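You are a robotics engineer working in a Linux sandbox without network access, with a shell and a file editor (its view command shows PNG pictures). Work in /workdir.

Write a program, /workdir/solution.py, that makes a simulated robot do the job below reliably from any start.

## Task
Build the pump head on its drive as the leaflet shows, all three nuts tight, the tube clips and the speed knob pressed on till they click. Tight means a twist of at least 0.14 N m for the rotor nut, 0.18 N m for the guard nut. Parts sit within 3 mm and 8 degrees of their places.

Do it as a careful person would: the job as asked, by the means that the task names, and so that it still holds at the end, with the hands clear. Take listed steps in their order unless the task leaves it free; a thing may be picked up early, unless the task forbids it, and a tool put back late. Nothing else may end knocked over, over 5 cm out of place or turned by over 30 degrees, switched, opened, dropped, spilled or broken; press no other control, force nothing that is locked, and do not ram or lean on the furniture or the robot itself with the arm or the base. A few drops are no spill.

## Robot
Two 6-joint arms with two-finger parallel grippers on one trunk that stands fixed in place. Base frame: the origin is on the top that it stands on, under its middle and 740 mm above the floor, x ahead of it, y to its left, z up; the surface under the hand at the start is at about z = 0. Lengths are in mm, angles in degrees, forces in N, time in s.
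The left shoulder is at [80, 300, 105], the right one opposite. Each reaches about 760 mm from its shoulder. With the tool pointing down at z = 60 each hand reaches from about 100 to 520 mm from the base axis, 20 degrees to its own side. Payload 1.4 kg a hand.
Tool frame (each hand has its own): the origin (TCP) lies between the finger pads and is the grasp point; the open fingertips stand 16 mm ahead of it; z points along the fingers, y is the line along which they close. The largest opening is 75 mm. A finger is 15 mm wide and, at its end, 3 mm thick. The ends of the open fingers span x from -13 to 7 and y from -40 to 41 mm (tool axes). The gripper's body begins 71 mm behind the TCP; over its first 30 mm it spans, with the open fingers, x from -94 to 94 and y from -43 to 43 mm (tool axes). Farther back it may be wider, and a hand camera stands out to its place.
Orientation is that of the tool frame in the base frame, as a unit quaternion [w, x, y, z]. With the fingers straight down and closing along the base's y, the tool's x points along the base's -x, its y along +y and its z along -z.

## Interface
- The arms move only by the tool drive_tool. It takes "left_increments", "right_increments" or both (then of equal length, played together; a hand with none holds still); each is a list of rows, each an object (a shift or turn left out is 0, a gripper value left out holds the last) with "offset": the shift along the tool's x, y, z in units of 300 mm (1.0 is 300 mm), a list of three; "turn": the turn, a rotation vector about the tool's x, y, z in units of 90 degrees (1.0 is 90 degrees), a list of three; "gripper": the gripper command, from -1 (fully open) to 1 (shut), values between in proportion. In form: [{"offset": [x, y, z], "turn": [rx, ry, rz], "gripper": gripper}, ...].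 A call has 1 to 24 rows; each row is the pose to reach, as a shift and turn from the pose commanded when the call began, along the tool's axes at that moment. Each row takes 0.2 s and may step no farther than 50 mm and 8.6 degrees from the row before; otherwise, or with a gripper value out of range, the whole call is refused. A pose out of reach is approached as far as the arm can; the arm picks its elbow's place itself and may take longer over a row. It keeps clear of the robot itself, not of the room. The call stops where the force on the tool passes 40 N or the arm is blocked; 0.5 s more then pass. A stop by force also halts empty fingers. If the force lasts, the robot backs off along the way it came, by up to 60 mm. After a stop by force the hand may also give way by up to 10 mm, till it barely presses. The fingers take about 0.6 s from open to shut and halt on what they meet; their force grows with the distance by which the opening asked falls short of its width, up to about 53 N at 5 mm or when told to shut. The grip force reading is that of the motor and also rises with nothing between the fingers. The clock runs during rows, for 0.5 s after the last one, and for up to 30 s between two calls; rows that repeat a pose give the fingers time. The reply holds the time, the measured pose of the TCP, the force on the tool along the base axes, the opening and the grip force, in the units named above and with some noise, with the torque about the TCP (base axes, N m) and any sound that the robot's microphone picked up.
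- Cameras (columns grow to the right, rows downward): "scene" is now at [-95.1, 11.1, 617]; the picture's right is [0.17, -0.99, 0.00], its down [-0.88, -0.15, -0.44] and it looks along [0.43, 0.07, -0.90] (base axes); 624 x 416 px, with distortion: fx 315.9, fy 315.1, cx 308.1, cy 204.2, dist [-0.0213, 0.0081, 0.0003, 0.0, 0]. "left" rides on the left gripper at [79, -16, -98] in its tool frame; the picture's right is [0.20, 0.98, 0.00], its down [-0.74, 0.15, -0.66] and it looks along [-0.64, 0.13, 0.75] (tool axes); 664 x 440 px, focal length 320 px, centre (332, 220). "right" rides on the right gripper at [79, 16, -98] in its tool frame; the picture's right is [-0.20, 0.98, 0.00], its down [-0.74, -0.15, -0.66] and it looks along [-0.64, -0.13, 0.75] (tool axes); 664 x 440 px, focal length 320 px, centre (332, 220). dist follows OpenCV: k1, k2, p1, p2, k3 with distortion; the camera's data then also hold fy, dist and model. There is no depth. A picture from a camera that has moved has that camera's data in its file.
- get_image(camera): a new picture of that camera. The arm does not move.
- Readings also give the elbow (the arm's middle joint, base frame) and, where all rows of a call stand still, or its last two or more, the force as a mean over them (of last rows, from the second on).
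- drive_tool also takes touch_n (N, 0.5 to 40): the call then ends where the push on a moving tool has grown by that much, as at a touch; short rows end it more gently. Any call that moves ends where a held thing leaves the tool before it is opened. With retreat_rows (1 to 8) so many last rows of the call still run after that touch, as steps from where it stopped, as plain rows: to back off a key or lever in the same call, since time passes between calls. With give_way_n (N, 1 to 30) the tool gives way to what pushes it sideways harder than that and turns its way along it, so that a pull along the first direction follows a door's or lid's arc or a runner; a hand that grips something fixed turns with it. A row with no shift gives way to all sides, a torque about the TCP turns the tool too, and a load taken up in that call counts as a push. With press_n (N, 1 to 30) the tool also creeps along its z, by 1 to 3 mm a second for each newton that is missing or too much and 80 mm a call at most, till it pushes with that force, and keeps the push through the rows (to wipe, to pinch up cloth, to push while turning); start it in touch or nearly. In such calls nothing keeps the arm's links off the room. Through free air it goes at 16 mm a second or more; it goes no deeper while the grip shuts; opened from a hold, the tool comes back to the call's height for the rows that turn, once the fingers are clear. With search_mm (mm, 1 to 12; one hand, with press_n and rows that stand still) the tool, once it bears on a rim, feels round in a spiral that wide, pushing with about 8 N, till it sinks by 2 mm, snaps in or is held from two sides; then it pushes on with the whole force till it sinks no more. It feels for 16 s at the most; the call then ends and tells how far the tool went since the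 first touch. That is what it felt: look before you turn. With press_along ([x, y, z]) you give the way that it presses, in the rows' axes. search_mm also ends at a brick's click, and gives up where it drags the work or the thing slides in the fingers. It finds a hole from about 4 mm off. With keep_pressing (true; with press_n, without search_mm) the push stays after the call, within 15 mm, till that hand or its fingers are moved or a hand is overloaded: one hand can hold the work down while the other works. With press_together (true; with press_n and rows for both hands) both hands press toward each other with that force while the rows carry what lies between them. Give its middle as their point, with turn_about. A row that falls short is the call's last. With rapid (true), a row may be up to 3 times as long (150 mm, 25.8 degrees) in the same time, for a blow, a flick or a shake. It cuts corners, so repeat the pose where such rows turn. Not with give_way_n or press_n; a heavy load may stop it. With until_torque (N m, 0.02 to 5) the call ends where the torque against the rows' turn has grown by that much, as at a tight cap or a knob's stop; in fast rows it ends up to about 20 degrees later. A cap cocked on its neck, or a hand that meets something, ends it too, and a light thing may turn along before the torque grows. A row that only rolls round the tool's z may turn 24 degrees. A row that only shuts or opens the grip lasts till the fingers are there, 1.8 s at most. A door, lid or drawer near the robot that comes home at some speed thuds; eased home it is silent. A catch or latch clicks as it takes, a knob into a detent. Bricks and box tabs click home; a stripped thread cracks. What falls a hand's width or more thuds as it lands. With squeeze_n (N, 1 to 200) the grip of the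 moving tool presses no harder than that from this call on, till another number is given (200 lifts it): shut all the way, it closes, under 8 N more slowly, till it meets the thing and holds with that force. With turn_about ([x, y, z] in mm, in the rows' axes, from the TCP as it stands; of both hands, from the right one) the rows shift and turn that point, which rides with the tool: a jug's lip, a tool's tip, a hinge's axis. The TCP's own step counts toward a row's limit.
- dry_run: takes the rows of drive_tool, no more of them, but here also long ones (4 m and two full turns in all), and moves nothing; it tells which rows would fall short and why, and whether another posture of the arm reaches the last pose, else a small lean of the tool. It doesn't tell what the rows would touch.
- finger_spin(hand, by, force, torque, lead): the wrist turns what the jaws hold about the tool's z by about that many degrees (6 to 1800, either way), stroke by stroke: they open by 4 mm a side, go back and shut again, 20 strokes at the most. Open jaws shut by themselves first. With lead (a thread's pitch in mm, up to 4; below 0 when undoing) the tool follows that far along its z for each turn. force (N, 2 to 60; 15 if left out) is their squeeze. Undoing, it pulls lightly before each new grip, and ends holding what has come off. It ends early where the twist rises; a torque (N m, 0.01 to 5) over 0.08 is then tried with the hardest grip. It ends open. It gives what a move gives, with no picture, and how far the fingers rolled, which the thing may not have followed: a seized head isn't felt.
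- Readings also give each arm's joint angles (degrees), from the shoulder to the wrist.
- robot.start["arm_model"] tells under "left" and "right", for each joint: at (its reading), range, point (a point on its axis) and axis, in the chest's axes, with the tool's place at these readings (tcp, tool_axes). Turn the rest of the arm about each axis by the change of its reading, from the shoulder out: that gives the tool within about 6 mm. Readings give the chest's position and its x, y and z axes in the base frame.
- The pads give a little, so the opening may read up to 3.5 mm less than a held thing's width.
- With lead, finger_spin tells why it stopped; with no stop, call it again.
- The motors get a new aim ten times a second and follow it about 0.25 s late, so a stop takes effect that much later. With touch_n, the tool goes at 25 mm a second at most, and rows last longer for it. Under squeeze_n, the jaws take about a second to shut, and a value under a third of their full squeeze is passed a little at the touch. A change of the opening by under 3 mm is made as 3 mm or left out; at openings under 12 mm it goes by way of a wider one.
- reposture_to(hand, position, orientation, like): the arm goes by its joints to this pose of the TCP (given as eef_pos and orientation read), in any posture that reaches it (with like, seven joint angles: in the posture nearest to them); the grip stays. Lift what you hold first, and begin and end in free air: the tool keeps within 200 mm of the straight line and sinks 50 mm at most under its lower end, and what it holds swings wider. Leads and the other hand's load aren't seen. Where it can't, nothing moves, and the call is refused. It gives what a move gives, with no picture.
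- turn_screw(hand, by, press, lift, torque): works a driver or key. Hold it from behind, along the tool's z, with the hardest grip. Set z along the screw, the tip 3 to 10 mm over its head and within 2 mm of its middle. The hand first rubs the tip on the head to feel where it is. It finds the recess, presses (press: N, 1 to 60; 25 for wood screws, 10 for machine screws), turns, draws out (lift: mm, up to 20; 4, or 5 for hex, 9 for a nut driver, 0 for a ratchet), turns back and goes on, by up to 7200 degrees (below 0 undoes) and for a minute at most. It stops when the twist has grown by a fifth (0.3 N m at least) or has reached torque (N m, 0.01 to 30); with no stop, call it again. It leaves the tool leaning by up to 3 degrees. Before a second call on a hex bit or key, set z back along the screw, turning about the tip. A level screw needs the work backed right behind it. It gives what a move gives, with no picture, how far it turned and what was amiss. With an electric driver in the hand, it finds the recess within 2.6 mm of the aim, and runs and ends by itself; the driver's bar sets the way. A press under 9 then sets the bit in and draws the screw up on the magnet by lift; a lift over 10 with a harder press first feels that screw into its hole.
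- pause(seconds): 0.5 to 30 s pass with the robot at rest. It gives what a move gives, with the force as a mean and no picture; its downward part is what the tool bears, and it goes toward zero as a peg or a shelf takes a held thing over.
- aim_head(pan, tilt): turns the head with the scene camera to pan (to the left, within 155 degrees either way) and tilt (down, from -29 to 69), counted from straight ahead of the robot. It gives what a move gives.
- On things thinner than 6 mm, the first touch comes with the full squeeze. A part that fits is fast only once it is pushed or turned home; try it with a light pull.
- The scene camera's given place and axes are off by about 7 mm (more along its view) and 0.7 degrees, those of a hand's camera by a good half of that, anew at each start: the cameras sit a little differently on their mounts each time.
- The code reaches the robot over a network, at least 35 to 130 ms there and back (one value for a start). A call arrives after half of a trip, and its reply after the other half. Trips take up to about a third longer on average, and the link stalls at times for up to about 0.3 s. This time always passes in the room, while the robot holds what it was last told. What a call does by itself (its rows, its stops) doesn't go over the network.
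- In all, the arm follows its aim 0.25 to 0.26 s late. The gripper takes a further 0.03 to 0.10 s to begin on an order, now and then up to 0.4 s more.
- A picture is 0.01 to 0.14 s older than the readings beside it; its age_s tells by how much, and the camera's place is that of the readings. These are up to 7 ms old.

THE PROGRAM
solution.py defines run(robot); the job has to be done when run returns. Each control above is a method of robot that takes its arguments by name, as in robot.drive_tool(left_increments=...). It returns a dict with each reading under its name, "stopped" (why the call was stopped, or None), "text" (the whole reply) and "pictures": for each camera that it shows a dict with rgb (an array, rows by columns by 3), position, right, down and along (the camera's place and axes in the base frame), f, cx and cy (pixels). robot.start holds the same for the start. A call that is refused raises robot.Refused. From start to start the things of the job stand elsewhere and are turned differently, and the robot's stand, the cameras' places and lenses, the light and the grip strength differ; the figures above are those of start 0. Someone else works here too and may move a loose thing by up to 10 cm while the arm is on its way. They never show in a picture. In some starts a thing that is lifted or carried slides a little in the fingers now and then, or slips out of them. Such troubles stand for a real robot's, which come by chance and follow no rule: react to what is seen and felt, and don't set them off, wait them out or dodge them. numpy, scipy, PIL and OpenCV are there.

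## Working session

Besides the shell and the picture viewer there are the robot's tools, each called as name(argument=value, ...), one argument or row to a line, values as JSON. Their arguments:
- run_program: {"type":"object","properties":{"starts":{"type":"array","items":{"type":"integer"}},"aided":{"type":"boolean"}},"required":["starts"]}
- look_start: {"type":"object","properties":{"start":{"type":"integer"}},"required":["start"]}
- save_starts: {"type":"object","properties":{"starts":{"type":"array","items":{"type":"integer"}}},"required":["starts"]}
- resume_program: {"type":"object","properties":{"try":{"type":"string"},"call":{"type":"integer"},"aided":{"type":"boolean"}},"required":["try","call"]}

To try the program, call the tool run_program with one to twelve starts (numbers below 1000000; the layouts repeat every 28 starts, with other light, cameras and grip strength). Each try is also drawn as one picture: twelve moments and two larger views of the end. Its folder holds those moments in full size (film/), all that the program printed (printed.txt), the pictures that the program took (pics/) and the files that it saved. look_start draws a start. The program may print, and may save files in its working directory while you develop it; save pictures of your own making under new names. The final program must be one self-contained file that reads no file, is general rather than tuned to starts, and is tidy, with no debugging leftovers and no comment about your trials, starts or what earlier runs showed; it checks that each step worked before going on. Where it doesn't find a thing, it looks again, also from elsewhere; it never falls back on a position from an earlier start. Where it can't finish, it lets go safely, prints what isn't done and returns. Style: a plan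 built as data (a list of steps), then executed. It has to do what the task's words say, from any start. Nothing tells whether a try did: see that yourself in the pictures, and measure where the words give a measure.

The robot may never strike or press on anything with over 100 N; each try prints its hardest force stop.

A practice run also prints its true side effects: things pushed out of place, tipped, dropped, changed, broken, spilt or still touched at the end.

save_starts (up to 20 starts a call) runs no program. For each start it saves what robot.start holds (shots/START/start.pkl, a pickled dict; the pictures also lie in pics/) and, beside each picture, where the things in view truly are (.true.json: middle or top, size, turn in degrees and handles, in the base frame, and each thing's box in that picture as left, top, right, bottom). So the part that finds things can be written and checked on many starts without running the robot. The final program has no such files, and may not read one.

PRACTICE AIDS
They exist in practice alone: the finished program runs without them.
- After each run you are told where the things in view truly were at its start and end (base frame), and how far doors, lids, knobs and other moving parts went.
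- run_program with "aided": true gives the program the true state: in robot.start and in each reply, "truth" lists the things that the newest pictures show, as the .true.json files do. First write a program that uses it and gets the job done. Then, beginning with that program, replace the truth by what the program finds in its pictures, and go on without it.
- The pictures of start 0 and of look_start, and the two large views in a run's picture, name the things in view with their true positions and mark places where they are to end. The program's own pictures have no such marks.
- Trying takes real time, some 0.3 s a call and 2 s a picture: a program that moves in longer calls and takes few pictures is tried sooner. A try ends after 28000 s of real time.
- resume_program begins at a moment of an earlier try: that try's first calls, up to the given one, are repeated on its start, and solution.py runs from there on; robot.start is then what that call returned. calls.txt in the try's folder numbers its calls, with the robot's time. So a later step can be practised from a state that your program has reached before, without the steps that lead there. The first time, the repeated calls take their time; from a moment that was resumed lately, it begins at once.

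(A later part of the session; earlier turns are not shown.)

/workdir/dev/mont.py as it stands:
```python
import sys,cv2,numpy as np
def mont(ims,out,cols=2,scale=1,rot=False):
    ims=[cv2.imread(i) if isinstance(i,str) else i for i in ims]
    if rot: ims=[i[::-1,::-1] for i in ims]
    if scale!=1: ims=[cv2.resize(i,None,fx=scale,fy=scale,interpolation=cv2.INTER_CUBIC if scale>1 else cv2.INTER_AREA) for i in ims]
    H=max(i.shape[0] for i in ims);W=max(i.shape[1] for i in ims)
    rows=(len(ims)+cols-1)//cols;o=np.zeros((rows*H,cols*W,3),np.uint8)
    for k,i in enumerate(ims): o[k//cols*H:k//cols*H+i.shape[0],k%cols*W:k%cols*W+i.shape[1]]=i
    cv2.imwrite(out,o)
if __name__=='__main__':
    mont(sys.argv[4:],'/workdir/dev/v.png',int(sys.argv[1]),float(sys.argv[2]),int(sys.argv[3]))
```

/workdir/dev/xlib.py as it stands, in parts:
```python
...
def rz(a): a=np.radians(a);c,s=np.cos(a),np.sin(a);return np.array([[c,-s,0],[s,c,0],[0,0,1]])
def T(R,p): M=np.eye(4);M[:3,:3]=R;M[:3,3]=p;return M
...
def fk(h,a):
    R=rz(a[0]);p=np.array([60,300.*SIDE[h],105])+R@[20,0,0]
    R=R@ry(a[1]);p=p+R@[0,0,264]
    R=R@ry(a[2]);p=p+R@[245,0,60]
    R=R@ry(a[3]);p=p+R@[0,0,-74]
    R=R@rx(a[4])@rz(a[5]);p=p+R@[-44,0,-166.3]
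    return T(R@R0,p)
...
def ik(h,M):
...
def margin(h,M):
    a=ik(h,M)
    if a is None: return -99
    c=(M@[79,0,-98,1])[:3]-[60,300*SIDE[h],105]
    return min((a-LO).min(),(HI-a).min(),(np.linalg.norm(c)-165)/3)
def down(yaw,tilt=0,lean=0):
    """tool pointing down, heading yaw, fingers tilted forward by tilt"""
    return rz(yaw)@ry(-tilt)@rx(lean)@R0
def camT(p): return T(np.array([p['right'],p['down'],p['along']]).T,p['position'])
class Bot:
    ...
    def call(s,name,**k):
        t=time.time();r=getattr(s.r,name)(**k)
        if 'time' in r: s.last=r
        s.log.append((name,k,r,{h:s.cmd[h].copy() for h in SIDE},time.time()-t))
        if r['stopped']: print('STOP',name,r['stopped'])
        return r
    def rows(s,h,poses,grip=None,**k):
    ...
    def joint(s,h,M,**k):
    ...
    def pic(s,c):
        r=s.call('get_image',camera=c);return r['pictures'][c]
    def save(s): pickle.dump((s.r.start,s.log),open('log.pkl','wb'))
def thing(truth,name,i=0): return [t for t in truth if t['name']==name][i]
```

View /workdir/dev/v.png

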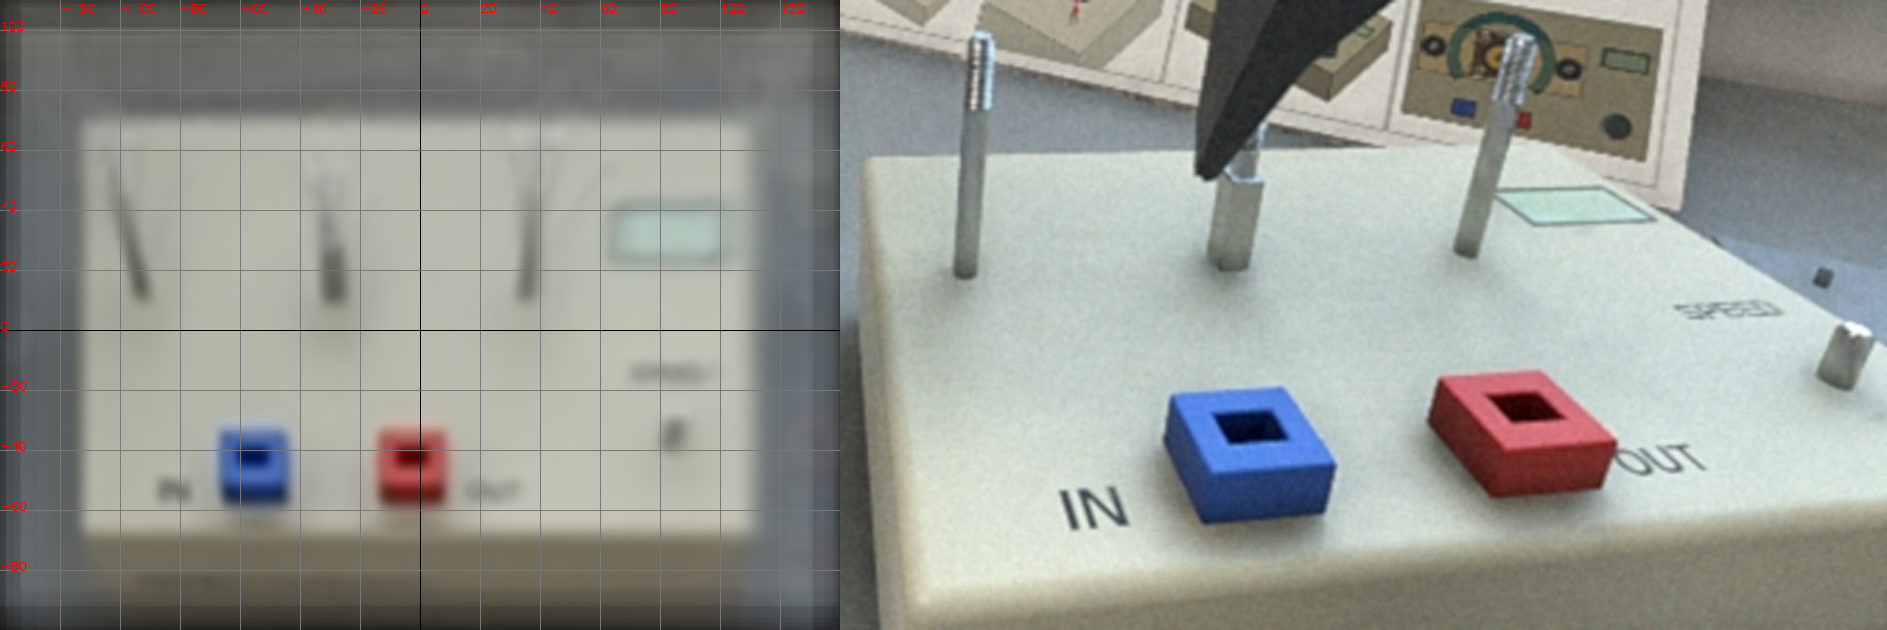

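```bash
mkdir -p /workdir/src; cd /workdir; cat > src/a_geometry.py <<'E'
"""Builds the dosing pump's head on its drive.

The head camera surveys the bench, the hand cameras fit models of the parts to their edges, and a Kalman filter
learns from these fits how far the arms' readings lie from the truth. Lengths are in mm, angles in degrees.
"""
import itertools
from collections import namedtuple

import cv2
import numpy as np
from scipy.spatial import ConvexHull
from scipy.spatial.transform import Rotation

# ---------------------------------------------------------------- geometry

norm = np.linalg.norm
inv = np.linalg.inv
UP = np.array([0.0, 0.0, 1.0])


def unit(v):
    return v / np.maximum(norm(v, axis=-1, keepdims=True), 1e-9)


def spin(axis, angle):
    """Poses turned about a coordinate axis, one for each angle."""
    angle = np.radians(angle)
    i, j = (axis + 1) % 3, (axis + 2) % 3
    pose = np.zeros(np.shape(angle) + (4, 4))
    pose[..., axis, axis] = pose[..., 3, 3] = 1
    pose[..., i, i] = pose[..., j, j] = np.cos(angle)
    pose[..., j, i] = np.sin(angle)
    pose[..., i, j] = -np.sin(angle)
    return pose


def rot_x(angle):
    return spin(0, angle)


def rot_y(angle):
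    return spin(1, angle)


def rot_z(angle):
    return spin(2, angle)


def shift(x, y, z):
    pose = np.zeros(np.broadcast(x, y, z).shape + (4, 4)) + np.eye(4)
    pose[..., 0, 3], pose[..., 1, 3], pose[..., 2, 3] = x, y, z
    return pose


def frame(axes, origin):
    pose = np.eye(4)
    pose[:3, :3], pose[:3, 3] = axes, origin
    return pose


def from_twist(twist):
    """The pose for a shift and a rotation vector."""
    return frame(Rotation.from_rotvec(twist[3:], degrees=True).as_matrix(), twist[:3])


def to_twist(pose):
    turn = Rotation.from_matrix(pose[..., :3, :3]).as_rotvec(degrees=True)
    return np.concatenate([pose[..., :3, 3], turn], axis=-1)


def apply(pose, points):
    return np.asarray(points, float) @ np.swapaxes(pose[..., :3, :3], -1, -2) + (
        pose[..., None, :3, 3] if pose.ndim > 2 else pose[:3, 3])


def blend(start, end, share):
    """The pose a share of the straight way from start to end."""
    return start @ from_twist(to_twist(inv(start) @ end) * share)


def gap(a, b):
    """Distance and angle between two poses."""
    twist = to_twist(inv(a) @ b)
    return norm(twist[..., :3], axis=-1), norm(twist[..., 3:], axis=-1)


def angle_between(a, b):
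    return np.degrees(np.arccos(np.clip(np.sum(unit(a) * unit(b), axis=-1), -1, 1)))


def heading(v):
    return np.degrees(np.arctan2(v[..., 1], v[..., 0]))


def wrap(angle, period=360):
    return (angle + period / 2) % period - period / 2


# ---------------------------------------------------------------- arm kinematics

SIDE = {"left": 1, "right": -1}
DOWN = rot_y(180)
UPPER_ARM, FOREARM, WRIST_DROP, TOOL_OFFSET = 264.0, (245.0, 60.0), 74.0, (44.0, 0.0, 166.3)
JOINT_AXES = (2, 1, 1, 1, 0, 2)
JOINT_LOW = np.array([-148.0, -88.0, -88.0, -178.0, -88.0, -118.0])
JOINT_HIGH = np.array([148.0, 118.0, 85.0, -2.0, 88.0, 118.0])


def arm_base(hand):
    return np.array([60.0, 300.0 * SIDE[hand], 105.0])


def link_frames(hand, joints):
    """The frames behind the six joints and, last, the tool's."""
    links = (arm_base(hand), (20, 0, 0), (0, 0, UPPER_ARM), (FOREARM[0], 0, FOREARM[1]), (0, 0, -WRIST_DROP),
             (0, 0, 0))
    frames, pose = [], np.eye(4)
    for i, (link, axis) in enumerate(zip(links, JOINT_AXES)):
        pose = pose @ shift(*link) @ spin(axis, joints[..., i])
        frames.append(pose)
    return frames + [pose @ DOWN @ shift(*TOOL_OFFSET)]


def tool_pose(hand, joints):
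    return link_frames(hand, joints)[-1]


def joint_angles(hand, pose):
    """Joint angles for tool poses, with the elbow up; NaN where the arm is too short."""
    roll = pose @ inv(DOWN @ shift(*TOOL_OFFSET))
    wrist = roll[..., :3, 3] - arm_base(hand)
    swing = heading(wrist)
    local = rot_z(-swing) @ roll
    pitch = np.arctan2(local[..., 0, 2], local[..., 2, 2])
    lean = np.arcsin(np.clip(-local[..., 1, 2], -1, 1))
    twist = np.arctan2(local[..., 1, 0], local[..., 1, 1])
    out = np.hypot(wrist[..., 0], wrist[..., 1]) - 20 + WRIST_DROP * np.sin(pitch)
    up = wrist[..., 2] + WRIST_DROP * np.cos(pitch)
    forearm = np.hypot(*FOREARM)
    cosine = (out ** 2 + up ** 2 - UPPER_ARM ** 2 - forearm ** 2) / (2 * UPPER_ARM * forearm)
    bend = np.arccos(np.where(np.abs(cosine) < 0.95, cosine, np.nan))
    shoulder = np.arctan2(out, up) - np.arctan2(forearm * np.sin(bend), UPPER_ARM + forearm * np.cos(bend))
    elbow = bend - np.arctan2(*FOREARM)
    angles = [np.radians(swing), shoulder, elbow, pitch - shoulder - elbow, lean, twist]
    return np.degrees(np.stack(angles, axis=-1))


def joint_room(joints):
    """Degrees left to the nearest joint limit."""
    return np.nan_to_num(np.minimum(joints - JOINT_LOW, JOINT_HIGH - joints).min(axis=-1), nan=-99.0)


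def pointing(bearing, tilt):
    """The tool's orientation with its camera looking along a bearing and its fingers tilted forward from straight down."""
    return rot_z(bearing) @ rot_y(-np.asarray(tilt, float)) @ DOWN
E
cat > src/b_shape.py <<'E'


# ---------------------------------------------------------------- shapes

FACES = 14


def circle_points(x, y, z, radius, angles):
    angles = np.radians(angles)
    return np.stack([x + radius * np.cos(angles), y + radius * np.sin(angles), z + 0 * angles], axis=-1)


def hull_planes(corners):
    """The outward planes of a convex body, padded to a fixed count."""
    planes = ConvexHull(corners).equations
    planes = planes[np.unique(planes.round(3), axis=0, return_index=True)[1]]
    return np.resize(planes, (FACES, 4))


def moved_solids(solids, pose):
    return solids @ inv(pose)


def hidden(eye, points, solids, swell=0.0):
    """Which points lie behind or inside one of the solids, seen from the eye."""
    if not len(solids) or not len(points):
        return np.zeros(len(points), bool)
    planes = solids.reshape(-1, 4).astype(np.float32)
    outside = (planes[:, :3] @ eye + planes[:, 3] - swell).astype(np.float32).reshape(-1, FACES, 1)
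    closing = (planes[:, :3] @ (eye - points).T.astype(np.float32)).reshape(-1, FACES, len(points))
    closing[closing == 0] = 1e-9
    crossing = outside / closing
    enter = np.where(closing > 0, crossing, 0).max(axis=1)
    leave = np.where(closing < 0, crossing, 1).min(axis=1)
    return (enter < leave).any(axis=0)


class Shape:
    """A thing as convex solids, and as the edge samples that a camera may see of it."""

    def __init__(self, spacing=1.5):
        self.spacing = spacing
        self.solids = np.zeros((0, FACES, 4))
        self.corners = np.zeros((0, 3))
        self.creases = np.zeros((0, 7))
        self.rounds = np.zeros((0, 12))

    def solid(self, corners):
        self.solids = np.concatenate([self.solids, hull_planes(corners)[None]])
        self.corners = np.concatenate([self.corners, corners])
        return self

    def _along(self, start, end):
        start, end = np.asarray(start, float), np.asarray(end, float)
        count = int(np.clip(norm(end - start) / self.spacing, 2, 40))
        shares = (np.arange(count)[:, None] + 1) / (count + 1)
        return start + (end - start) * shares, np.tile(unit(end - start), (count, 1))

    def _crease(self, points, tangents, weight):
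        self.creases = np.concatenate([self.creases, np.c_[points, tangents, np.full(len(points), weight)]])
        return self

    def line(self, start, end, weight=1.0):
        return self._crease(*self._along(start, end), weight)

    def circle(self, x, y, z, radius, weight=1.0, arc=(0, 360)):
        count = int(np.clip(np.radians(arc[1] - arc[0]) * radius / self.spacing, 12, 90))
        angles = arc[0] + (arc[1] - arc[0]) * (np.arange(count) + 0.5) / count
        return self._crease(circle_points(x, y, z, radius, angles), circle_points(0, 0, 0, 1, angles + 90), weight)

    def rectangle(self, x, y, z, width, depth, weight=1.0):
        corners = [(x + i * width / 2, y + j * depth / 2, z) for i, j in ((-1, -1), (1, -1), (1, 1), (-1, 1))]
        for i in range(4):
            self.line(corners[i - 1], corners[i], weight)
        return self

    def rounding(self, start, end, radius, facing=(0, 0, 0), spread=180, weight=1.0):
        """A round surface about an axis, whose outline shows where its normal is within spread of facing."""
        points, tangents = self._along(start, end)
        rest = np.r_[weight, radius, unit(np.array(facing, float)), np.cos(np.radians(spread))]
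        self.rounds = np.concatenate([self.rounds, np.c_[points, tangents, np.tile(rest, (len(points), 1))]])
        return self

    def block(self, x, y, width, depth, foot, top):
        return self.solid(np.array(list(itertools.product(
            (x - width / 2, x + width / 2), (y - depth / 2, y + depth / 2), (foot, top)))))

    def box(self, x, y, width, depth, foot, top, weight=1.0, foot_weight=0.4):
        self.block(x, y, width, depth, foot, top)
        self.rectangle(x, y, top, width, depth, weight).rectangle(x, y, foot, width, depth, foot_weight)
        for i, j in itertools.product((-0.5, 0.5), repeat=2):
            self.line((x + i * width, y + j * depth, foot), (x + i * width, y + j * depth, top), weight)
        return self

    def column(self, x, y, radius, foot, top):
        angles = np.arange(12) * 30.0
        return self.solid(np.concatenate([circle_points(x, y, z, radius, angles) for z in (foot, top)]))

    def rod(self, x, y, radius, foot, top, weight=1.0):
        return self.column(x, y, radius, foot, top).rounding((x, y, foot), (x, y, top), radius, weight=weight)

    def edges(self, eye):
        """Points, tangents and weights of the edges and outlines for an eye given in the shape's frame."""
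        centres, tangents, weights, radii, facing, limit = np.split(self.rounds, (3, 6, 7, 8, 11), axis=1)
        toward = eye - centres
        toward -= tangents * np.sum(toward * tangents, axis=1, keepdims=True)
        sine = np.minimum(radii / norm(toward, axis=1, keepdims=True), 1)
        across = np.cross(tangents, unit(toward)) * np.sqrt(1 - sine ** 2)
        samples = [self.creases]
        for side in (1, -1):
            normals = unit(toward) * sine + side * across
            shows = np.sum(normals * facing, axis=1, keepdims=True) >= limit
            samples.append(np.c_[centres + radii * normals, tangents, weights * shows])
        samples = np.concatenate(samples)
        return samples[:, :3], samples[:, 3:6], samples[:, 6]
E
cat > dev/edgefit.py <<'E'
"""dimension measuring: edge fits over many pictures"""
import sys,pickle,json,glob
sys.path.insert(0,'/workdir/dev')
exec(open('/workdir/src/a_geometry.py').read()); exec(open('/workdir/src/b_shape.py').read())
from mont import mont
from scipy.optimize import least_squares
np.set_printoptions(precision=2,suppress=True,linewidth=170)
def camT(p): return frame(np.array([p['right'],p['down'],p['along']]).T,p['position'])
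def proj(p,P): return P[...,:2]/P[...,2:]*p['f']+[p['cx'],p['cy']]
def samples(p,shape,M,block=None):
    eye=inv(M)[:3,3]; X,t,w=shape.edges(eye); P=apply(M,X); uv=proj(p,P); d=proj(p,apply(M,X+t*.1))-uv
    ok=(w>0)&(P[:,2]>20)&(uv[:,0]>4)&(uv[:,0]<660)&(uv[:,1]>4)&(uv[:,1]<436)&(norm(d,axis=1)>.1*.25*p['f']/P[:,2])
    ok&=~hidden(eye,X,shape.solids,-.25)
    if block is not None: ok&=block[np.clip(uv[:,1].astype(int),0,439),np.clip(uv[:,0].astype(int),0,663)]==0
    n=unit(d)[:,::-1]*[1,-1]
    return ok,X,uv,n,w
def find(p,uv,n,R,sig):
    if 'im' not in p: p['im']=cv2.GaussianBlur(p['rgb'].astype('f4'),(0,0),.7)
    s=np.arange(-R-1,R+1.01,.5); t=n[:,::-1]*[1,-1]
    pr=0
    for k in (-1.2,0,1.2):
        g=uv[:,None]+n[:,None]*s[None,:,None]+t[:,None]*k
        pr=pr+cv2.remap(p['im'],g[...,0].astype('f4'),g[...,1].astype('f4'),cv2.INTER_CUBIC,borderMode=cv2.BORDER_REPLICATE)/3
    G=norm(pr[:,2:]-pr[:,:-2],axis=2)/1.73; s=s[1:-1]
    a,b,c=G[:,:-2],G[:,1:-1],G[:,2:]; pk=(b>=a)&(b>c); off=s[1:-1]+.25*(a-c)/np.minimum(a-2*b+c,-1e-6)*pk
    sc=pk*np.sqrt(b)*np.exp(-off**2/2/sig**2); k=sc.argmax(1); i=np.arange(len(k))
    g=b[i,k]*pk[i,k]; return off[i,k],g*g/(g*g+9)
def fitpose(p,shape,M,block=None,reach=(10,6,4,2.5,2)):
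    for R in reach:
        ok,X,uv,n,w=samples(p,shape,M,block); X,uv,n,w=X[ok],uv[ok],n[ok],w[ok]
        if len(X)<10: return M,0
        o,g=find(p,uv,n,R,R*.6); tgt=uv+n*o[:,None]
        f=lambda x: np.r_[np.sqrt(w*g)*np.sum((proj(p,apply(M@from_twist(x),X))-tgt)*n,1),x*.1]
        M=M@from_twist(least_squares(f,np.zeros(6),loss='cauchy',f_scale=R/4).x)
    return M,np.sum(w*g*(abs(o)<.8))/w.sum()
def draw(p,shape,M,block=None,size=420,pad=12):
    ok,X,uv,n,w=samples(p,shape,M,block); uv=uv[ok]
    lo=np.maximum(uv.min(0)-pad,0).astype(int);hi=np.minimum(uv.max(0)+pad,[664,440]).astype(int); s=size/(hi-lo).max()
    im=cv2.resize(p['rgb'][lo[1]:hi[1],lo[0]:hi[0],::-1],None,fx=s,fy=s,interpolation=cv2.INTER_CUBIC)
    for q in (uv-lo+.5)*s-.5: cv2.circle(im,tuple((q*16).astype(int)),14,(0,255,0),-1,cv2.LINE_AA,4)
    return im[::-1,::-1]
def bundle(views,make,dims,free,iters=4,R=2.5,prior=.3):
    """views: [p,M,block]; fits dims[free] and the poses"""
    for it in range(iters):
        sh=make(dims); obs=[]
        for v in views:
            v[1],q=fitpose(v[0],sh,v[1],v[2],(R,2))
            ok,X,uv,n,w=samples(v[0],sh,v[1],v[2]); o,g=find(v[0],uv[ok],n[ok],R,R*.7); obs.append((ok,uv[ok]+n[ok]*o[:,None],n[ok],np.sqrt(w[ok]*g/(1+(o/(R*.4))**2))))
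        def res(sh,v,ob,x):
            M=v[1]@from_twist(x); X=sh.edges(inv(M)[:3,3])[0]
            if len(X)!=len(ob[0]): return None
            return ob[3]*np.sum((proj(v[0],apply(M,X[ob[0]]))-ob[1])*ob[2],1)
        shs=[make({**dims,k:dims[k]+1e-3}) for k in free]
        H=np.eye(len(free))*prior; b=np.zeros(len(free)); rr=[]
        for v,ob in zip(views,obs):
            r=res(sh,v,ob,np.zeros(6)); Jp=np.array([(res(sh,v,ob,e*1e-3)-r)/1e-3 for e in np.eye(6)]).T
            Jd=np.array([0*r if (q:=res(s,v,ob,np.zeros(6))) is None else (q-r)/1e-3 for s in shs]).T
            Pm=np.linalg.solve(Jp.T@Jp+1e-3*np.eye(6),Jp.T); Jd=Jd-Jp@(Pm@Jd); r=r-Jp@(Pm@r); H+=Jd.T@Jd; b-=Jd.T@r; rr.append(r)
        d=np.linalg.solve(H,b)
        for k,x in zip(free,d): dims[k]+=x
    print('rms',np.sqrt(np.mean(np.concatenate(rr)**2)).round(2),' '.join(f'{k}={dims[k]:.2f}({s:.2f})' for k,s in zip(free,np.sqrt(np.diag(inv(H)))*.5)))
def coarse(p,shape,Ms,block=None,R=40):
    if 'ch' not in p:
        im=cv2.GaussianBlur(p['rgb'].astype('f4'),(0,0),1.2); gx=cv2.Sobel(im,-1,1,0)/8; gy=cv2.Sobel(im,-1,0,1)/8
        tot=np.sum(gx*gx+gy*gy,2)
        p['ch']=[np.pad(cv2.GaussianBlur((np.sum((gx*np.cos(a)+gy*np.sin(a))**2,2)/(tot+9))**2-.375*(tot/(tot+9))**2,(0,0),1.5),R) for a in np.arange(8)*np.pi/8]
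    best=(-9,)
    for M in Ms:
        ok,X,uv,n,w=samples(p,shape,M,block)
        if ok.sum()<20: continue
        k=np.round(np.arctan2(n[ok,1],n[ok,0])/np.pi*8).astype(int)%8; S=0
        for (u,v),kk,ww in zip(uv[ok].round().astype(int),k,w[ok]): S=S+ww*p['ch'][kk][v:v+2*R+1,u:u+2*R+1]
        S=S/w[ok].sum(); y,x=np.unravel_index(S.argmax(),S.shape)
        if S.max()>best[0]:
            c=uv[ok].mean(0); r0=np.r_[(c-[332,220])/p['f'],1]; r1=np.r_[(c+[x-R,y-R]-[332,220])/p['f'],1]
            ax=np.cross(unit(r0),unit(r1)); best=(S.max(),from_twist(np.r_[0,0,0,np.degrees(ax)])@M)
    return best
def fingermask(p,h):
    m=np.zeros((440,664),'u1')
    if h=='left': P=[[(248,150),(225,170),(50,320),(90,440),(215,440),(260,190)],[(420,180),(400,250),(390,370),(600,440),(575,360),(445,195)],[(90,385),(600,355),(600,440),(90,440)]]
    else: P=[[(664-x,y) for x,y in q] for q in [[(248,150),(225,170),(50,320),(90,440),(215,440),(260,190)],[(420,180),(400,250),(390,370),(600,440),(575,360),(445,195)],[(90,385),(600,355),(600,440),(90,440)]]]
    for q in P: cv2.fillPoly(m,[np.array(q)],1)
    return cv2.dilate(m,np.ones((25,25),'u1'))
def logpics(run):
    st,log=pickle.load(open(f'/workdir/runs/{run}/log.pkl','rb'))
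    return [(i+1,h,dict(p),l[2].get('truth')) for i,l in enumerate(log) if l[0]=='get_image' for h,p in l[2]['pictures'].items()]
E
cat > dev/m_drive.py <<'E'
from edgefit import *
D=dict(W=225,Dp=140,top=55,rb=3.5,sx=-29,sy=13,pp=64,pr=3,ptop=113,sq=8,sqt=78,shr=3,sht=100,kx=84,ky=-37,kr=3,kt=65,cx=-29,cs=26,cy=-48,cw=22,cd=20,ct=64,hw=10.5,hd=8.5,dx=82.5,dy=32,dw=40,dd=22,db=1.2)
def make(d):
    g=type('g',(),d); s=Shape(1.5); r=g.rb; a,b=g.W/2-r,g.Dp/2-r
    s.block(0,0,2*a+r,2*b+r,0,g.top-r/2).block(0,0,2*a,2*b,0,g.top)
    for k in (1,-1):
        s.rounding((-a,k*b,g.top-r),(a,k*b,g.top-r),r,(0,k,1),47); s.rounding((k*a,-b,g.top-r),(k*a,b,g.top-r),r,(k,0,1),47)
        for j in (1,-1): s.rounding((k*a,j*b,r),(k*a,j*b,g.top-r),r,(k,j,0),47)
        s.rod(g.sx+k*g.pp,g.sy,g.pr,g.top,g.ptop).circle(g.sx+k*g.pp,g.sy,g.ptop,g.pr-.6,.3).circle(g.sx+k*g.pp,g.sy,g.top,g.pr,.5)
        s.box(g.cx+k*g.cs,g.cy,g.cw,g.cd,g.top,g.ct,foot_weight=1).rectangle(g.cx+k*g.cs,g.cy,g.ct,g.hw,g.hd)
    s.box(g.sx,g.sy,g.sq,g.sq,g.top,g.sqt).rod(g.sx,g.sy,g.shr,g.sqt,g.sht).circle(g.sx,g.sy,g.sht,g.shr-.6,.3)
    s.rod(g.kx,g.ky,g.kr,g.top,g.kt).circle(g.kx,g.ky,g.kt,g.kr-.6,.3).circle(g.kx,g.ky,g.top,g.kr,.5)
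    s.rectangle(g.dx,g.dy,g.top,g.dw,g.dd)
    return s
if __name__=='__main__':
  views=[];sh=make(D)
  for run in ('007_start4','007_start3'):
    for n,h,p,tr in logpics(run):
        t=[t for t in tr if t['name']=='pump drive']
        if not t: continue
        t=t[0];M=inv(camT(p))@shift(*t['centre'][:2],0)@rot_z(t['yaw']+0); bl=fingermask(p,h)
        if samples(p,sh,M,bl)[0].sum()<150: continue
        c=samples(p,sh,M,bl); z=apply(M,c[1][c[0]]).mean(0)
        s,M1=coarse(p,sh,[shift(*(z*k))@shift(*z)@from_twist(np.r_[0,0,0,unit(z)*a])@shift(*-z)@M for k in (-.08,-.04,0,.04,.08) for a in (-6,-3,0,3,6)],bl)
        M2,q=fitpose(p,sh,M1,bl); print(run,n,round(s,2),round(q,2),to_twist(camT(p)@M@inv(M2)@inv(camT(p)))[3:]); 
        if q>.25: views.append([p,M2,bl])
  bundle(views,make,D,[k for k in D if k not in('W','Dp','top','db')],5,4)
  bundle(views,make,D,[k for k in D if k not in('W','Dp','top','db')],4,2)
  pickle.dump(D,open('drive_dims.pkl','wb'))
  sh=make(D); q=[fitpose(v[0],sh,v[1],v[2],(2,))[1] for v in views]; print(np.array(q))
  mont([draw(v[0],sh,v[1],v[2],620) for v in views[:12]],'v.png',3)
E
cd dev; rm -f v.png; time python3 m_drive.py
```

```text
007_start4 13 0.21 0.35 [3.24 0.52 1.89]
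007_start4 15 0.2 0.63 [0.91 2.77 3.07]
007_start4 17 0.07 0.22 [8.74 0.9  3.07]
007_start4 20 0.33 0.76 [0.72 5.07 2.57]
007_start4 24 0.17 0.44 [2.91 3.4  2.84]
007_start4 26 0.26 0.58 [-1.29  3.48  2.69]
007_start4 28 0.21 0.37 [0.97 3.64 4.95]
007_start4 30 0.13 0.38 [6.09 2.93 2.12]
007_start4 32 0.31 0.66 [-1.47  3.82  1.28]
007_start4 59 0.19 0.37 [-4.37 -1.06 -0.98]
007_start4 61 0.15 0.35 [-4.   -0.91  1.25]
007_start4 63 0.27 0.64 [-7.42  3.03 -1.11]
007_start3 11 0.25 0.6 [-0.08  0.99 -2.66]
007_start3 14 0.29 0.61 [-6.62 -0.64 -4.91]
007_start3 18 0.32 0.65 [-0.11  1.68 -3.66]
007_start3 20 0.23 0.3 [ 0.83 -4.28 -5.31]
007_start3 22 0.3 0.46 [-3.27  1.87 -5.08]
007_start3 24 0.28 0.66 [-0.08  2.95 -3.77]
007_start3 26 0.22 0.61 [-2.99 -0.82 -3.77]
007_start3 30 0.22 0.6 [-2.68  0.22  2.4 ]
007_start3 32 0.18 0.28 [ 1.45 -1.4   4.66]
007_start3 48 0.25 0.8 [-1.95 -0.69 -1.59]
007_start3 53 0.24 0.54 [-0.44 -1.44 -0.85]
007_start3 55 0.26 0.62 [-1.26 -0.65 -0.92]
007_start3 57 0.26 0.76 [-1.29 -0.3  -1.23]
rms 0.54 rb=3.50(0.91) sx=-27.39(0.03) sy=10.55(0.03) pp=64.42(0.02) pr=2.80(0.01) ptop=112.97(0.05) sq=7.54(0.02) sqt=78.84(0.05) shr=2.84(0.01) sht=101.13(0.09) kx=85.11(0.06) ky=-39.62(0.04) kr=2.95(0.02) kt=66.74(0.12) cx=-27.18(0.04) cs=26.13(0.02) cy=-51.73(0.04) cw=21.63(0.03) cd=18.16(0.03) ct=65.21(0.03) hw=10.59(0.07) hd=6.82(0.04) dx=84.83(0.03) dy=30.49(0.03) dw=40.02(0.05) dd=19.99(0.03)
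rms 0.3 rb=3.50(0.91) sx=-27.46(0.03) sy=10.15(0.03) pp=64.29(0.02) pr=2.85(0.01) ptop=113.05(0.05) sq=7.60(0.02) sqt=79.14(0.05) shr=2.90(0.01) sht=101.95(0.09) kx=85.12(0.06) ky=-40.04(0.04) kr=2.94(0.02) kt=67.30(0.12) cx=-27.20(0.04) cs=26.08(0.02) cy=-52.14(0.03) cw=21.59(0.04) cd=17.88(0.03) ct=65.40(0.04) hw=10.55(0.08) hd=6.77(0.05) dx=84.97(0.03) dy=30.30(0.03) dw=40.08(0.05) dd=20.06(0.03)
[0.35 0.94 0.61 0.88 0.9  0.53 0.53 0.91 0.45 0.3  0.94 0.69 0.96 0.84 0.4  0.88 0.89 0.84 0.72 0.34 0.94 0.91 0.92 0.87]
real	0m16.427s
user	0m14.880s
sys	0m1.496s
```

```bash
cd /workdir; cat > solution.py <<'E'
import sys; sys.path.insert(0,'/workdir/dev')
from xlib import *
import json, itertools
BOX=np.array([[x,y,z,1] for x in(-94,94) for y in(-45,45) for z in(-71,-120)]+[[0,y,16,1] for y in(-41,41)])
def ok(h,M):
    P=(BOX@M.T)[:,:3]
    return margin(h,M)>3 and P[:,2].min()>138 and (P[:,0]-P[:,2]*.3).max()<465 and P[:,0].min()>90
def run(robot):
    b=Bot(robot); t0=time.time()
    tr=robot.start['truth']; rng=np.random.default_rng(1)
    d=thing(tr,'pump drive'); D=T(rz(d['yaw']),[d['centre'][0],d['centre'][1],0])
    park=lambda h: T(down(35*SIDE[h],25),[330,480*SIDE[h],190])
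    try:
        for h in SIDE: b.line(h,T(down(0,20),[380,300*SIDE[h],190]))
        for h in SIDE: b.joint(h,park(h))
        for pan,tilt in ((0,55),(25,50),(-25,50)):
            b.call('aim_head',pan=pan,tilt=tilt); b.pic('scene')
        for h in SIDE:
            k=SIDE[h]
            b.joint(h,T(down(0,10),[300,300*k,170]))
            for g in (-1,-.4,.2,.6,1):
                b.rows(h,[b.cmd[h]]*4,grip=g); b.pic(h)
            b.rows(h,[b.cmd[h]]*4,grip=-1)
            n=0
            while n<30:
                R=down(rng.uniform(-100,30)*k,rng.uniform(-5,40),rng.uniform(-25,25)); C=R@b.cam[h][:3,:3]
                ray=C@[rng.uniform(-.2,.2),rng.uniform(-.35,-.15),1]
                M=T(R,(D@[-15,-10,60,1])[:3]-ray*rng.uniform(170,330)-R@b.cam[h][:3,3])
                if not ok(h,M): continue
                a0,a1=ik(h,b.cmd[h]),ik(h,M)
                if not all(ok(h,fk(h,a0+(a1-a0)*t)) for t in np.linspace(.15,1,12)): continue
                b.joint(h,M); b.pic(h); n+=1
            for ax in range(3):
                for st in (1,1,1,1,1,-1,-1,-1,-1,-1,-1):
                    M=b.cmd[h].copy(); M[ax,3]+=st; b.rows(h,[M])
                    if h=='left' and ax<2: b.pic(h)
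            b.joint(h,T(down(0,25),[300,300*k,200])); b.joint(h,park(h))
        # the hands look at each other
        for yl,yr in ((-90,90),(-90,30),(-30,90)):
            b.joint('left',T(down(yl,35),[300,120,230])); b.joint('right',T(down(yr,35),[300,-120,230])); b.pic('left'); b.pic('right'); b.pic('scene')
    finally:
        b.save(); print('t1',time.time()-t0,b.last['time'])
E
```

```text
(no output)
```

run_program(
  starts=[6,0,14],
  aided=true,
)

```text
start 6: the program ran to its end; ended at 232 s after 261 calls; force stops 0; side effects: none; picture: runs/008_start6/film.png
truly, at the start (base frame, mm): pump drive middle [365.0, 73.0, 57.0], turned -90.0 degrees; pump rotor middle [377.0, 252.0, 17.0], turned 75.0 degrees; rotor plate middle [159.0, 140.0, 4.0], turned -1.0 degrees; tube track middle [309.0, 376.0, 19.0], turned 82.0 degrees; rotor guard middle [236.0, 83.0, 14.0], turned -90.0 degrees; roller middle [423.0, -142.0, 23.0], turned -53.0 degrees; roller middle [465.0, 103.0, 9.0], turned 124.0 degrees; roller middle [198.0, -183.0, 9.0], turned 58.0 degrees; roller middle [552.0, -178.0, 9.0], turned 32.0 degrees; rotor nut middle [209.0, -79.0, 8.0], turned -98.0 degrees; guard nut middle [331.0, -269.0, 8.0], turned -17.0 degrees; guard nut middle [414.0, -196.0, 22.0], turned 163.0 degrees; blue tube clip middle [451.0, -298.0, 8.0], turned 95.0 degrees; red tube clip middle [179.0, -28.0, 8.0], turned -154.0 degrees; speed knob middle [356.0, -133.0, 24.0], turned -172.0 degrees; collection tube middle [385.0, -365.0, 42.0], turned -90.0 degrees
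truly, at the end (base frame, mm): pump drive middle [365.0, 73.0, 57.0], turned -90.0 degrees; pump rotor middle [377.0, 252.0, 17.0], turned 75.0 degrees; rotor plate middle [159.0, 140.0, 4.0], turned -1.0 degrees; tube track middle [309.0, 376.0, 19.0], turned 82.0 degrees; rotor guard middle [236.0, 83.0, 14.0], turned -90.0 degrees; roller middle [423.0, -142.0, 23.0], turned -53.0 degrees; roller middle [465.0, 103.0, 9.0], turned 124.0 degrees; roller middle [198.0, -183.0, 9.0], turned 58.0 degrees; roller middle [552.0, -178.0, 9.0], turned 32.0 degrees; rotor nut middle [209.0, -79.0, 8.0], turned -98.0 degrees; guard nut middle [331.0, -269.0, 8.0], turned -17.0 degrees; guard nut middle [414.0, -196.0, 22.0], turned 163.0 degrees; blue tube clip middle [451.0, -298.0, 8.0], turned 95.0 degrees; red tube clip middle [179.0, -28.0, 8.0], turned -154.0 degrees; speed knob middle [356.0, -133.0, 24.0], turned -172.0 degrees; peg board middle [341.0, -148.0, 11.0], turned -85.0 degrees
t1 321.39260935783386 231.9

start 0: the program ran to its end; ended at 220 s after 261 calls; force stops 0; side effects: none; picture: runs/008_start0/film.png
truly, at the start (base frame, mm): pump drive middle [370.0, 55.0, 57.0], turned 92.0 degrees; pump rotor middle [252.0, 237.0, 17.0], turned 157.0 degrees; rotor plate middle [132.0, 216.0, 4.0], turned -118.0 degrees; tube track middle [414.0, 383.0, 19.0], turned 104.0 degrees; rotor guard middle [244.0, 78.0, 14.0], turned -89.0 degrees; roller middle [476.0, -36.0, 9.0], turned -14.0 degrees; roller middle [187.0, 105.0, 9.0], turned -10.0 degrees; roller middle [522.0, -191.0, 9.0], turned 89.0 degrees; roller middle [426.0, -160.0, 23.0], turned -41.0 degrees; rotor nut middle [343.0, -215.0, 22.0], turned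 165.0 degrees; guard nut middle [206.0, -164.0, 8.0], turned 5.0 degrees; guard nut middle [420.0, -295.0, 8.0], turned -171.0 degrees; blue tube clip middle [216.0, -213.0, 8.0], turned 39.0 degrees; red tube clip middle [224.0, -76.0, 8.0], turned -7.0 degrees; speed knob middle [200.0, 6.0, 10.0], turned 170.0 degrees; collection tube middle [385.0, -365.0, 42.0], turned -90.0 degrees
truly, at the end (base frame, mm): pump drive middle [370.0, 55.0, 57.0], turned 92.0 degrees; pump rotor middle [252.0, 237.0, 17.0], turned 157.0 degrees; rotor plate middle [132.0, 216.0, 4.0], turned -118.0 degrees; tube track middle [414.0, 383.0, 19.0], turned 104.0 degrees; rotor guard middle [244.0, 78.0, 14.0], turned -89.0 degrees; roller middle [476.0, -36.0, 9.0], turned -14.0 degrees; roller middle [187.0, 105.0, 9.0], turned -10.0 degrees; roller middle [522.0, -191.0, 9.0], turned 89.0 degrees; roller middle [426.0, -160.0, 23.0], turned -41.0 degrees; rotor nut middle [343.0, -215.0, 22.0], turned 165.0 degrees; guard nut middle [206.0, -164.0, 8.0], turned 5.0 degrees; guard nut middle [420.0, -295.0, 8.0], turned -171.0 degrees; blue tube clip middle [216.0, -213.0, 8.0], turned 39.0 degrees; red tube clip middle [224.0, -76.0, 8.0], turned -7.0 degrees; speed knob middle [200.0, 6.0, 10.0], turned 170.0 degrees; peg board middle [371.0, -152.0, 11.0], turned -89.0 degrees
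t1 316.8524351119995 219.8

start 14: the program ran to its end; ended at 220 s after 261 calls; force stops 0; side effects: none; picture: runs/008_start14/film.png
truly, at the start (base frame, mm): pump drive middle [365.0, -27.0, 57.0], turned -90.0 degrees; pump rotor middle [243.0, 136.0, 17.0], turned 9.0 degrees; rotor plate middle [369.0, 161.0, 4.0], turned -70.0 degrees; tube track middle [475.0, 342.0, 19.0], turned 126.0 degrees; rotor guard middle [225.0, 1.0, 14.0], turned -94.0 degrees; roller middle [199.0, -253.0, 9.0], turned -157.0 degrees; roller middle [277.0, -48.0, 9.0], turned -153.0 degrees; roller middle [233.0, -202.0, 9.0], turned 174.0 degrees; roller middle [475.0, -152.0, 9.0], turned -112.0 degrees; rotor nut middle [214.0, -332.0, 8.0], turned 98.0 degrees; guard nut middle [204.0, -150.0, 8.0], turned 106.0 degrees; guard nut middle [533.0, -323.0, 8.0], turned 145.0 degrees; blue tube clip middle [416.0, -165.0, 8.0], turned -38.0 degrees; red tube clip middle [478.0, -397.0, 8.0], turned 126.0 degrees; speed knob middle [325.0, -369.0, 10.0], turned -121.0 degrees; peg board middle [385.0, -275.0, 11.0], turned -90.0 degrees
truly, at the end (base frame, mm): pump drive middle [365.0, -27.0, 57.0], turned -90.0 degrees; pump rotor middle [243.0, 136.0, 17.0], turned 9.0 degrees; rotor plate middle [369.0, 161.0, 4.0], turned -70.0 degrees; tube track middle [475.0, 342.0, 19.0], turned 126.0 degrees; rotor guard middle [225.0, 1.0, 14.0], turned -94.0 degrees; roller middle [199.0, -253.0, 9.0], turned -157.0 degrees; roller middle [277.0, -48.0, 9.0], turned -153.0 degrees; roller middle [233.0, -202.0, 9.0], turned 174.0 degrees; roller middle [475.0, -152.0, 9.0], turned -112.0 degrees; rotor nut middle [214.0, -332.0, 8.0],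 turned 98.0 degrees; guard nut middle [204.0, -150.0, 8.0], turned 106.0 degrees; guard nut middle [533.0, -323.0, 8.0], turned 145.0 degrees; blue tube clip middle [416.0, -165.0, 8.0], turned -38.0 degrees; red tube clip middle [478.0, -397.0, 8.0], turned 126.0 degrees; speed knob middle [325.0, -369.0, 10.0], turned -121.0 degrees; guard rest middle [225.0, 1.0, 5.0], turned -94.0 degrees
t1 318.02769136428833 220.1
```

```bash
cd /workdir/dev; cat > m_drive2.py <<'E'
from m_drive import *
D.update(sx=-27.5,sy=10,ptop=113,sq=7.7,sqt=79,sht=102,kx=85,ky=-40,kt=67.3,cx=-27.5,cy=-52,cw=21.8,cd=18,ct=65.3,hw=10.6,hd=6.8,dx=85,dy=30,dw=40,dd=20,pr=2.9,shr=2.9)
sh=make(D); allv={}
for run in ('008_start6','008_start0','008_start14'):
    st,log=pickle.load(open(f'/workdir/runs/{run}/log.pkl','rb')); views=[]; corr={}
    t=[t for t in st['truth'] if t['name']=='pump drive'][0]; W=shift(*t['centre'][:2],0)@rot_z(t['yaw'])
    for n,h,p,tr in logpics(run):
        if h=='scene' or n>245 or log[n-2][1][h+'_increments'][0].get('gripper') is not None: continue
        M=inv(camT(p))@W; bl=fingermask(p,h)
        c=samples(p,sh,M,bl)
        if c[0].sum()<250: continue
        z=apply(M,c[1][c[0]]).mean(0)
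        s,M1=coarse(p,sh,[shift(*(z*k))@shift(*z)@from_twist(np.r_[0,0,0,unit(z)*a])@shift(*-z)@M for k in (-.05,0,.05) for a in (-4,0,4)],bl)
        M2,q=fitpose(p,sh,M1,bl,(12,9,6,4,2.5,2))
        if h in corr:
            Mb,qb=fitpose(p,sh,corr[h]@M,bl,(14,10,7,4,2.5,2))
            if qb>q: M2,q=Mb,qb
        if q>.7: corr[h]=M2@inv(M)
        p.pop('ch'); views.append([p,M2,bl,q,n,h,log[n-2][2],log[n-2][3][h]])
    print(run,np.array([v[3] for v in views])); allv[run]=(W,[v for v in views if v[3]>.68])
V=[v for W,vs in allv.values() for v in vs][::2]
bundle(V,make,D,[k for k in D if k not in('W','top','db','rb')],3,2)
sh=make(D)
out={}
for run,(W,vs) in allv.items():
    o=[]
    for v in vs:
        M,q=fitpose(v[0],sh,v[1],v[2],(2.5,2,1.5)); ok,X,uv,n,w=samples(v[0],sh,M,v[2]); X=X[ok]
        J=np.array([np.sum((proj(v[0],apply(M@from_twist(e*1e-3),X))-uv[ok])*n[ok],1)/1e-3 for e in np.eye(6)]).T
        o.append(dict(M=M,q=q,n=v[4],h=v[5],cam=camT(v[0]),r={k:x for k,x in v[6].items() if k not in('truth','text')},cmd=v[7],H=J.T@(J*w[ok,None])))
    out[run]=(W,o)
pickle.dump(out,open('calib.pkl','wb')); pickle.dump(D,open('drive_dims.pkl','wb'))
mont([draw(v[0],sh,v[1],v[2],620) for v in V[::len(V)//6][:6]],'v.png',3)
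E
rm -f v.png; time python3 m_drive2.py; ls v.png
```

```text
008_start6 [0.88 0.83 0.84 0.83 0.9  0.93 0.92 0.95 0.86 0.83 0.84 0.9  0.87 0.89 0.89 0.82 0.91 0.88 0.88 0.57 0.78 0.87 0.84 0.86 0.86 0.87 0.85 0.86 0.88 0.89 0.89 0.89 0.9
 0.89 0.87 0.88 0.88 0.89 0.89 0.9  0.88 0.89 0.89 0.9  0.91 0.9  0.9  0.89 0.9  0.9  0.9  0.9  0.92 0.87 0.89 0.92 0.89 0.87 0.89 0.87 0.91 0.9  0.91 0.9  0.88 0.86
 0.9  0.88 0.89 0.88 0.91 0.91 0.89 0.89 0.91 0.91 0.89 0.88 0.86 0.9  0.88 0.91]
008_start0 [0.92 0.88 0.89 0.92 0.88 0.95 0.91 0.92 0.94 0.95 0.92 0.91 0.93 0.95 0.93 0.93 0.93 0.92 0.95 0.89 0.91 0.92 0.89 0.89 0.89 0.89 0.94 0.9  0.88 0.9  0.89 0.91 0.9
 0.89 0.89 0.9  0.89 0.88 0.9  0.9  0.9  0.91 0.9  0.91 0.91 0.91 0.91 0.9  0.92 0.91 0.9  0.9  0.94 0.92 0.91 0.94 0.94 0.92 0.92 0.94 0.91 0.93 0.93 0.95 0.92 0.94
 0.87 0.94 0.92 0.96 0.91 0.93 0.93 0.93 0.92 0.91 0.88 0.94 0.93 0.93 0.91 0.94]
008_start14 [0.91 0.91 0.92 0.94 0.93 0.94 0.96 0.93 0.93 0.92 0.93 0.94 0.92 0.93 0.92 0.86 0.94 0.9  0.91 0.91 0.92 0.93 0.94 0.91 0.92 0.94 0.92 0.94 0.9  0.95 0.95 0.95 0.95
 0.95 0.95 0.95 0.95 0.95 0.95 0.95 0.96 0.95 0.94 0.95 0.95 0.95 0.95 0.94 0.95 0.95 0.94 0.96 0.86 0.88 0.86 0.88 0.85 0.82 0.84 0.84 0.85 0.86 0.84 0.84 0.82 0.82
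 0.87 0.93 0.87 0.86 0.87 0.89 0.84 0.86 0.89 0.84 0.88 0.94 0.82 0.86 0.84 0.85]
rms 0.25 Dp=140.00(0.02) sx=-27.56(0.01) sy=10.02(0.01) pp=64.21(0.01) pr=2.81(0.00) ptop=112.85(0.03) sq=7.57(0.01) sqt=78.69(0.02) shr=2.77(0.01) sht=101.77(0.04) kx=84.76(0.02) ky=-40.15(0.02) kr=2.91(0.01) kt=67.68(0.04) cx=-27.58(0.01) cs=26.07(0.01) cy=-52.18(0.01) cw=21.57(0.01) cd=17.49(0.01) ct=65.42(0.01) hw=10.49(0.02) hd=6.45(0.02) dx=84.70(0.01) dy=30.08(0.01) dw=40.08(0.02) dd=20.13(0.01)
v.png
real	1m29.879s
user	1m22.971s
sys	0m6.960s
```

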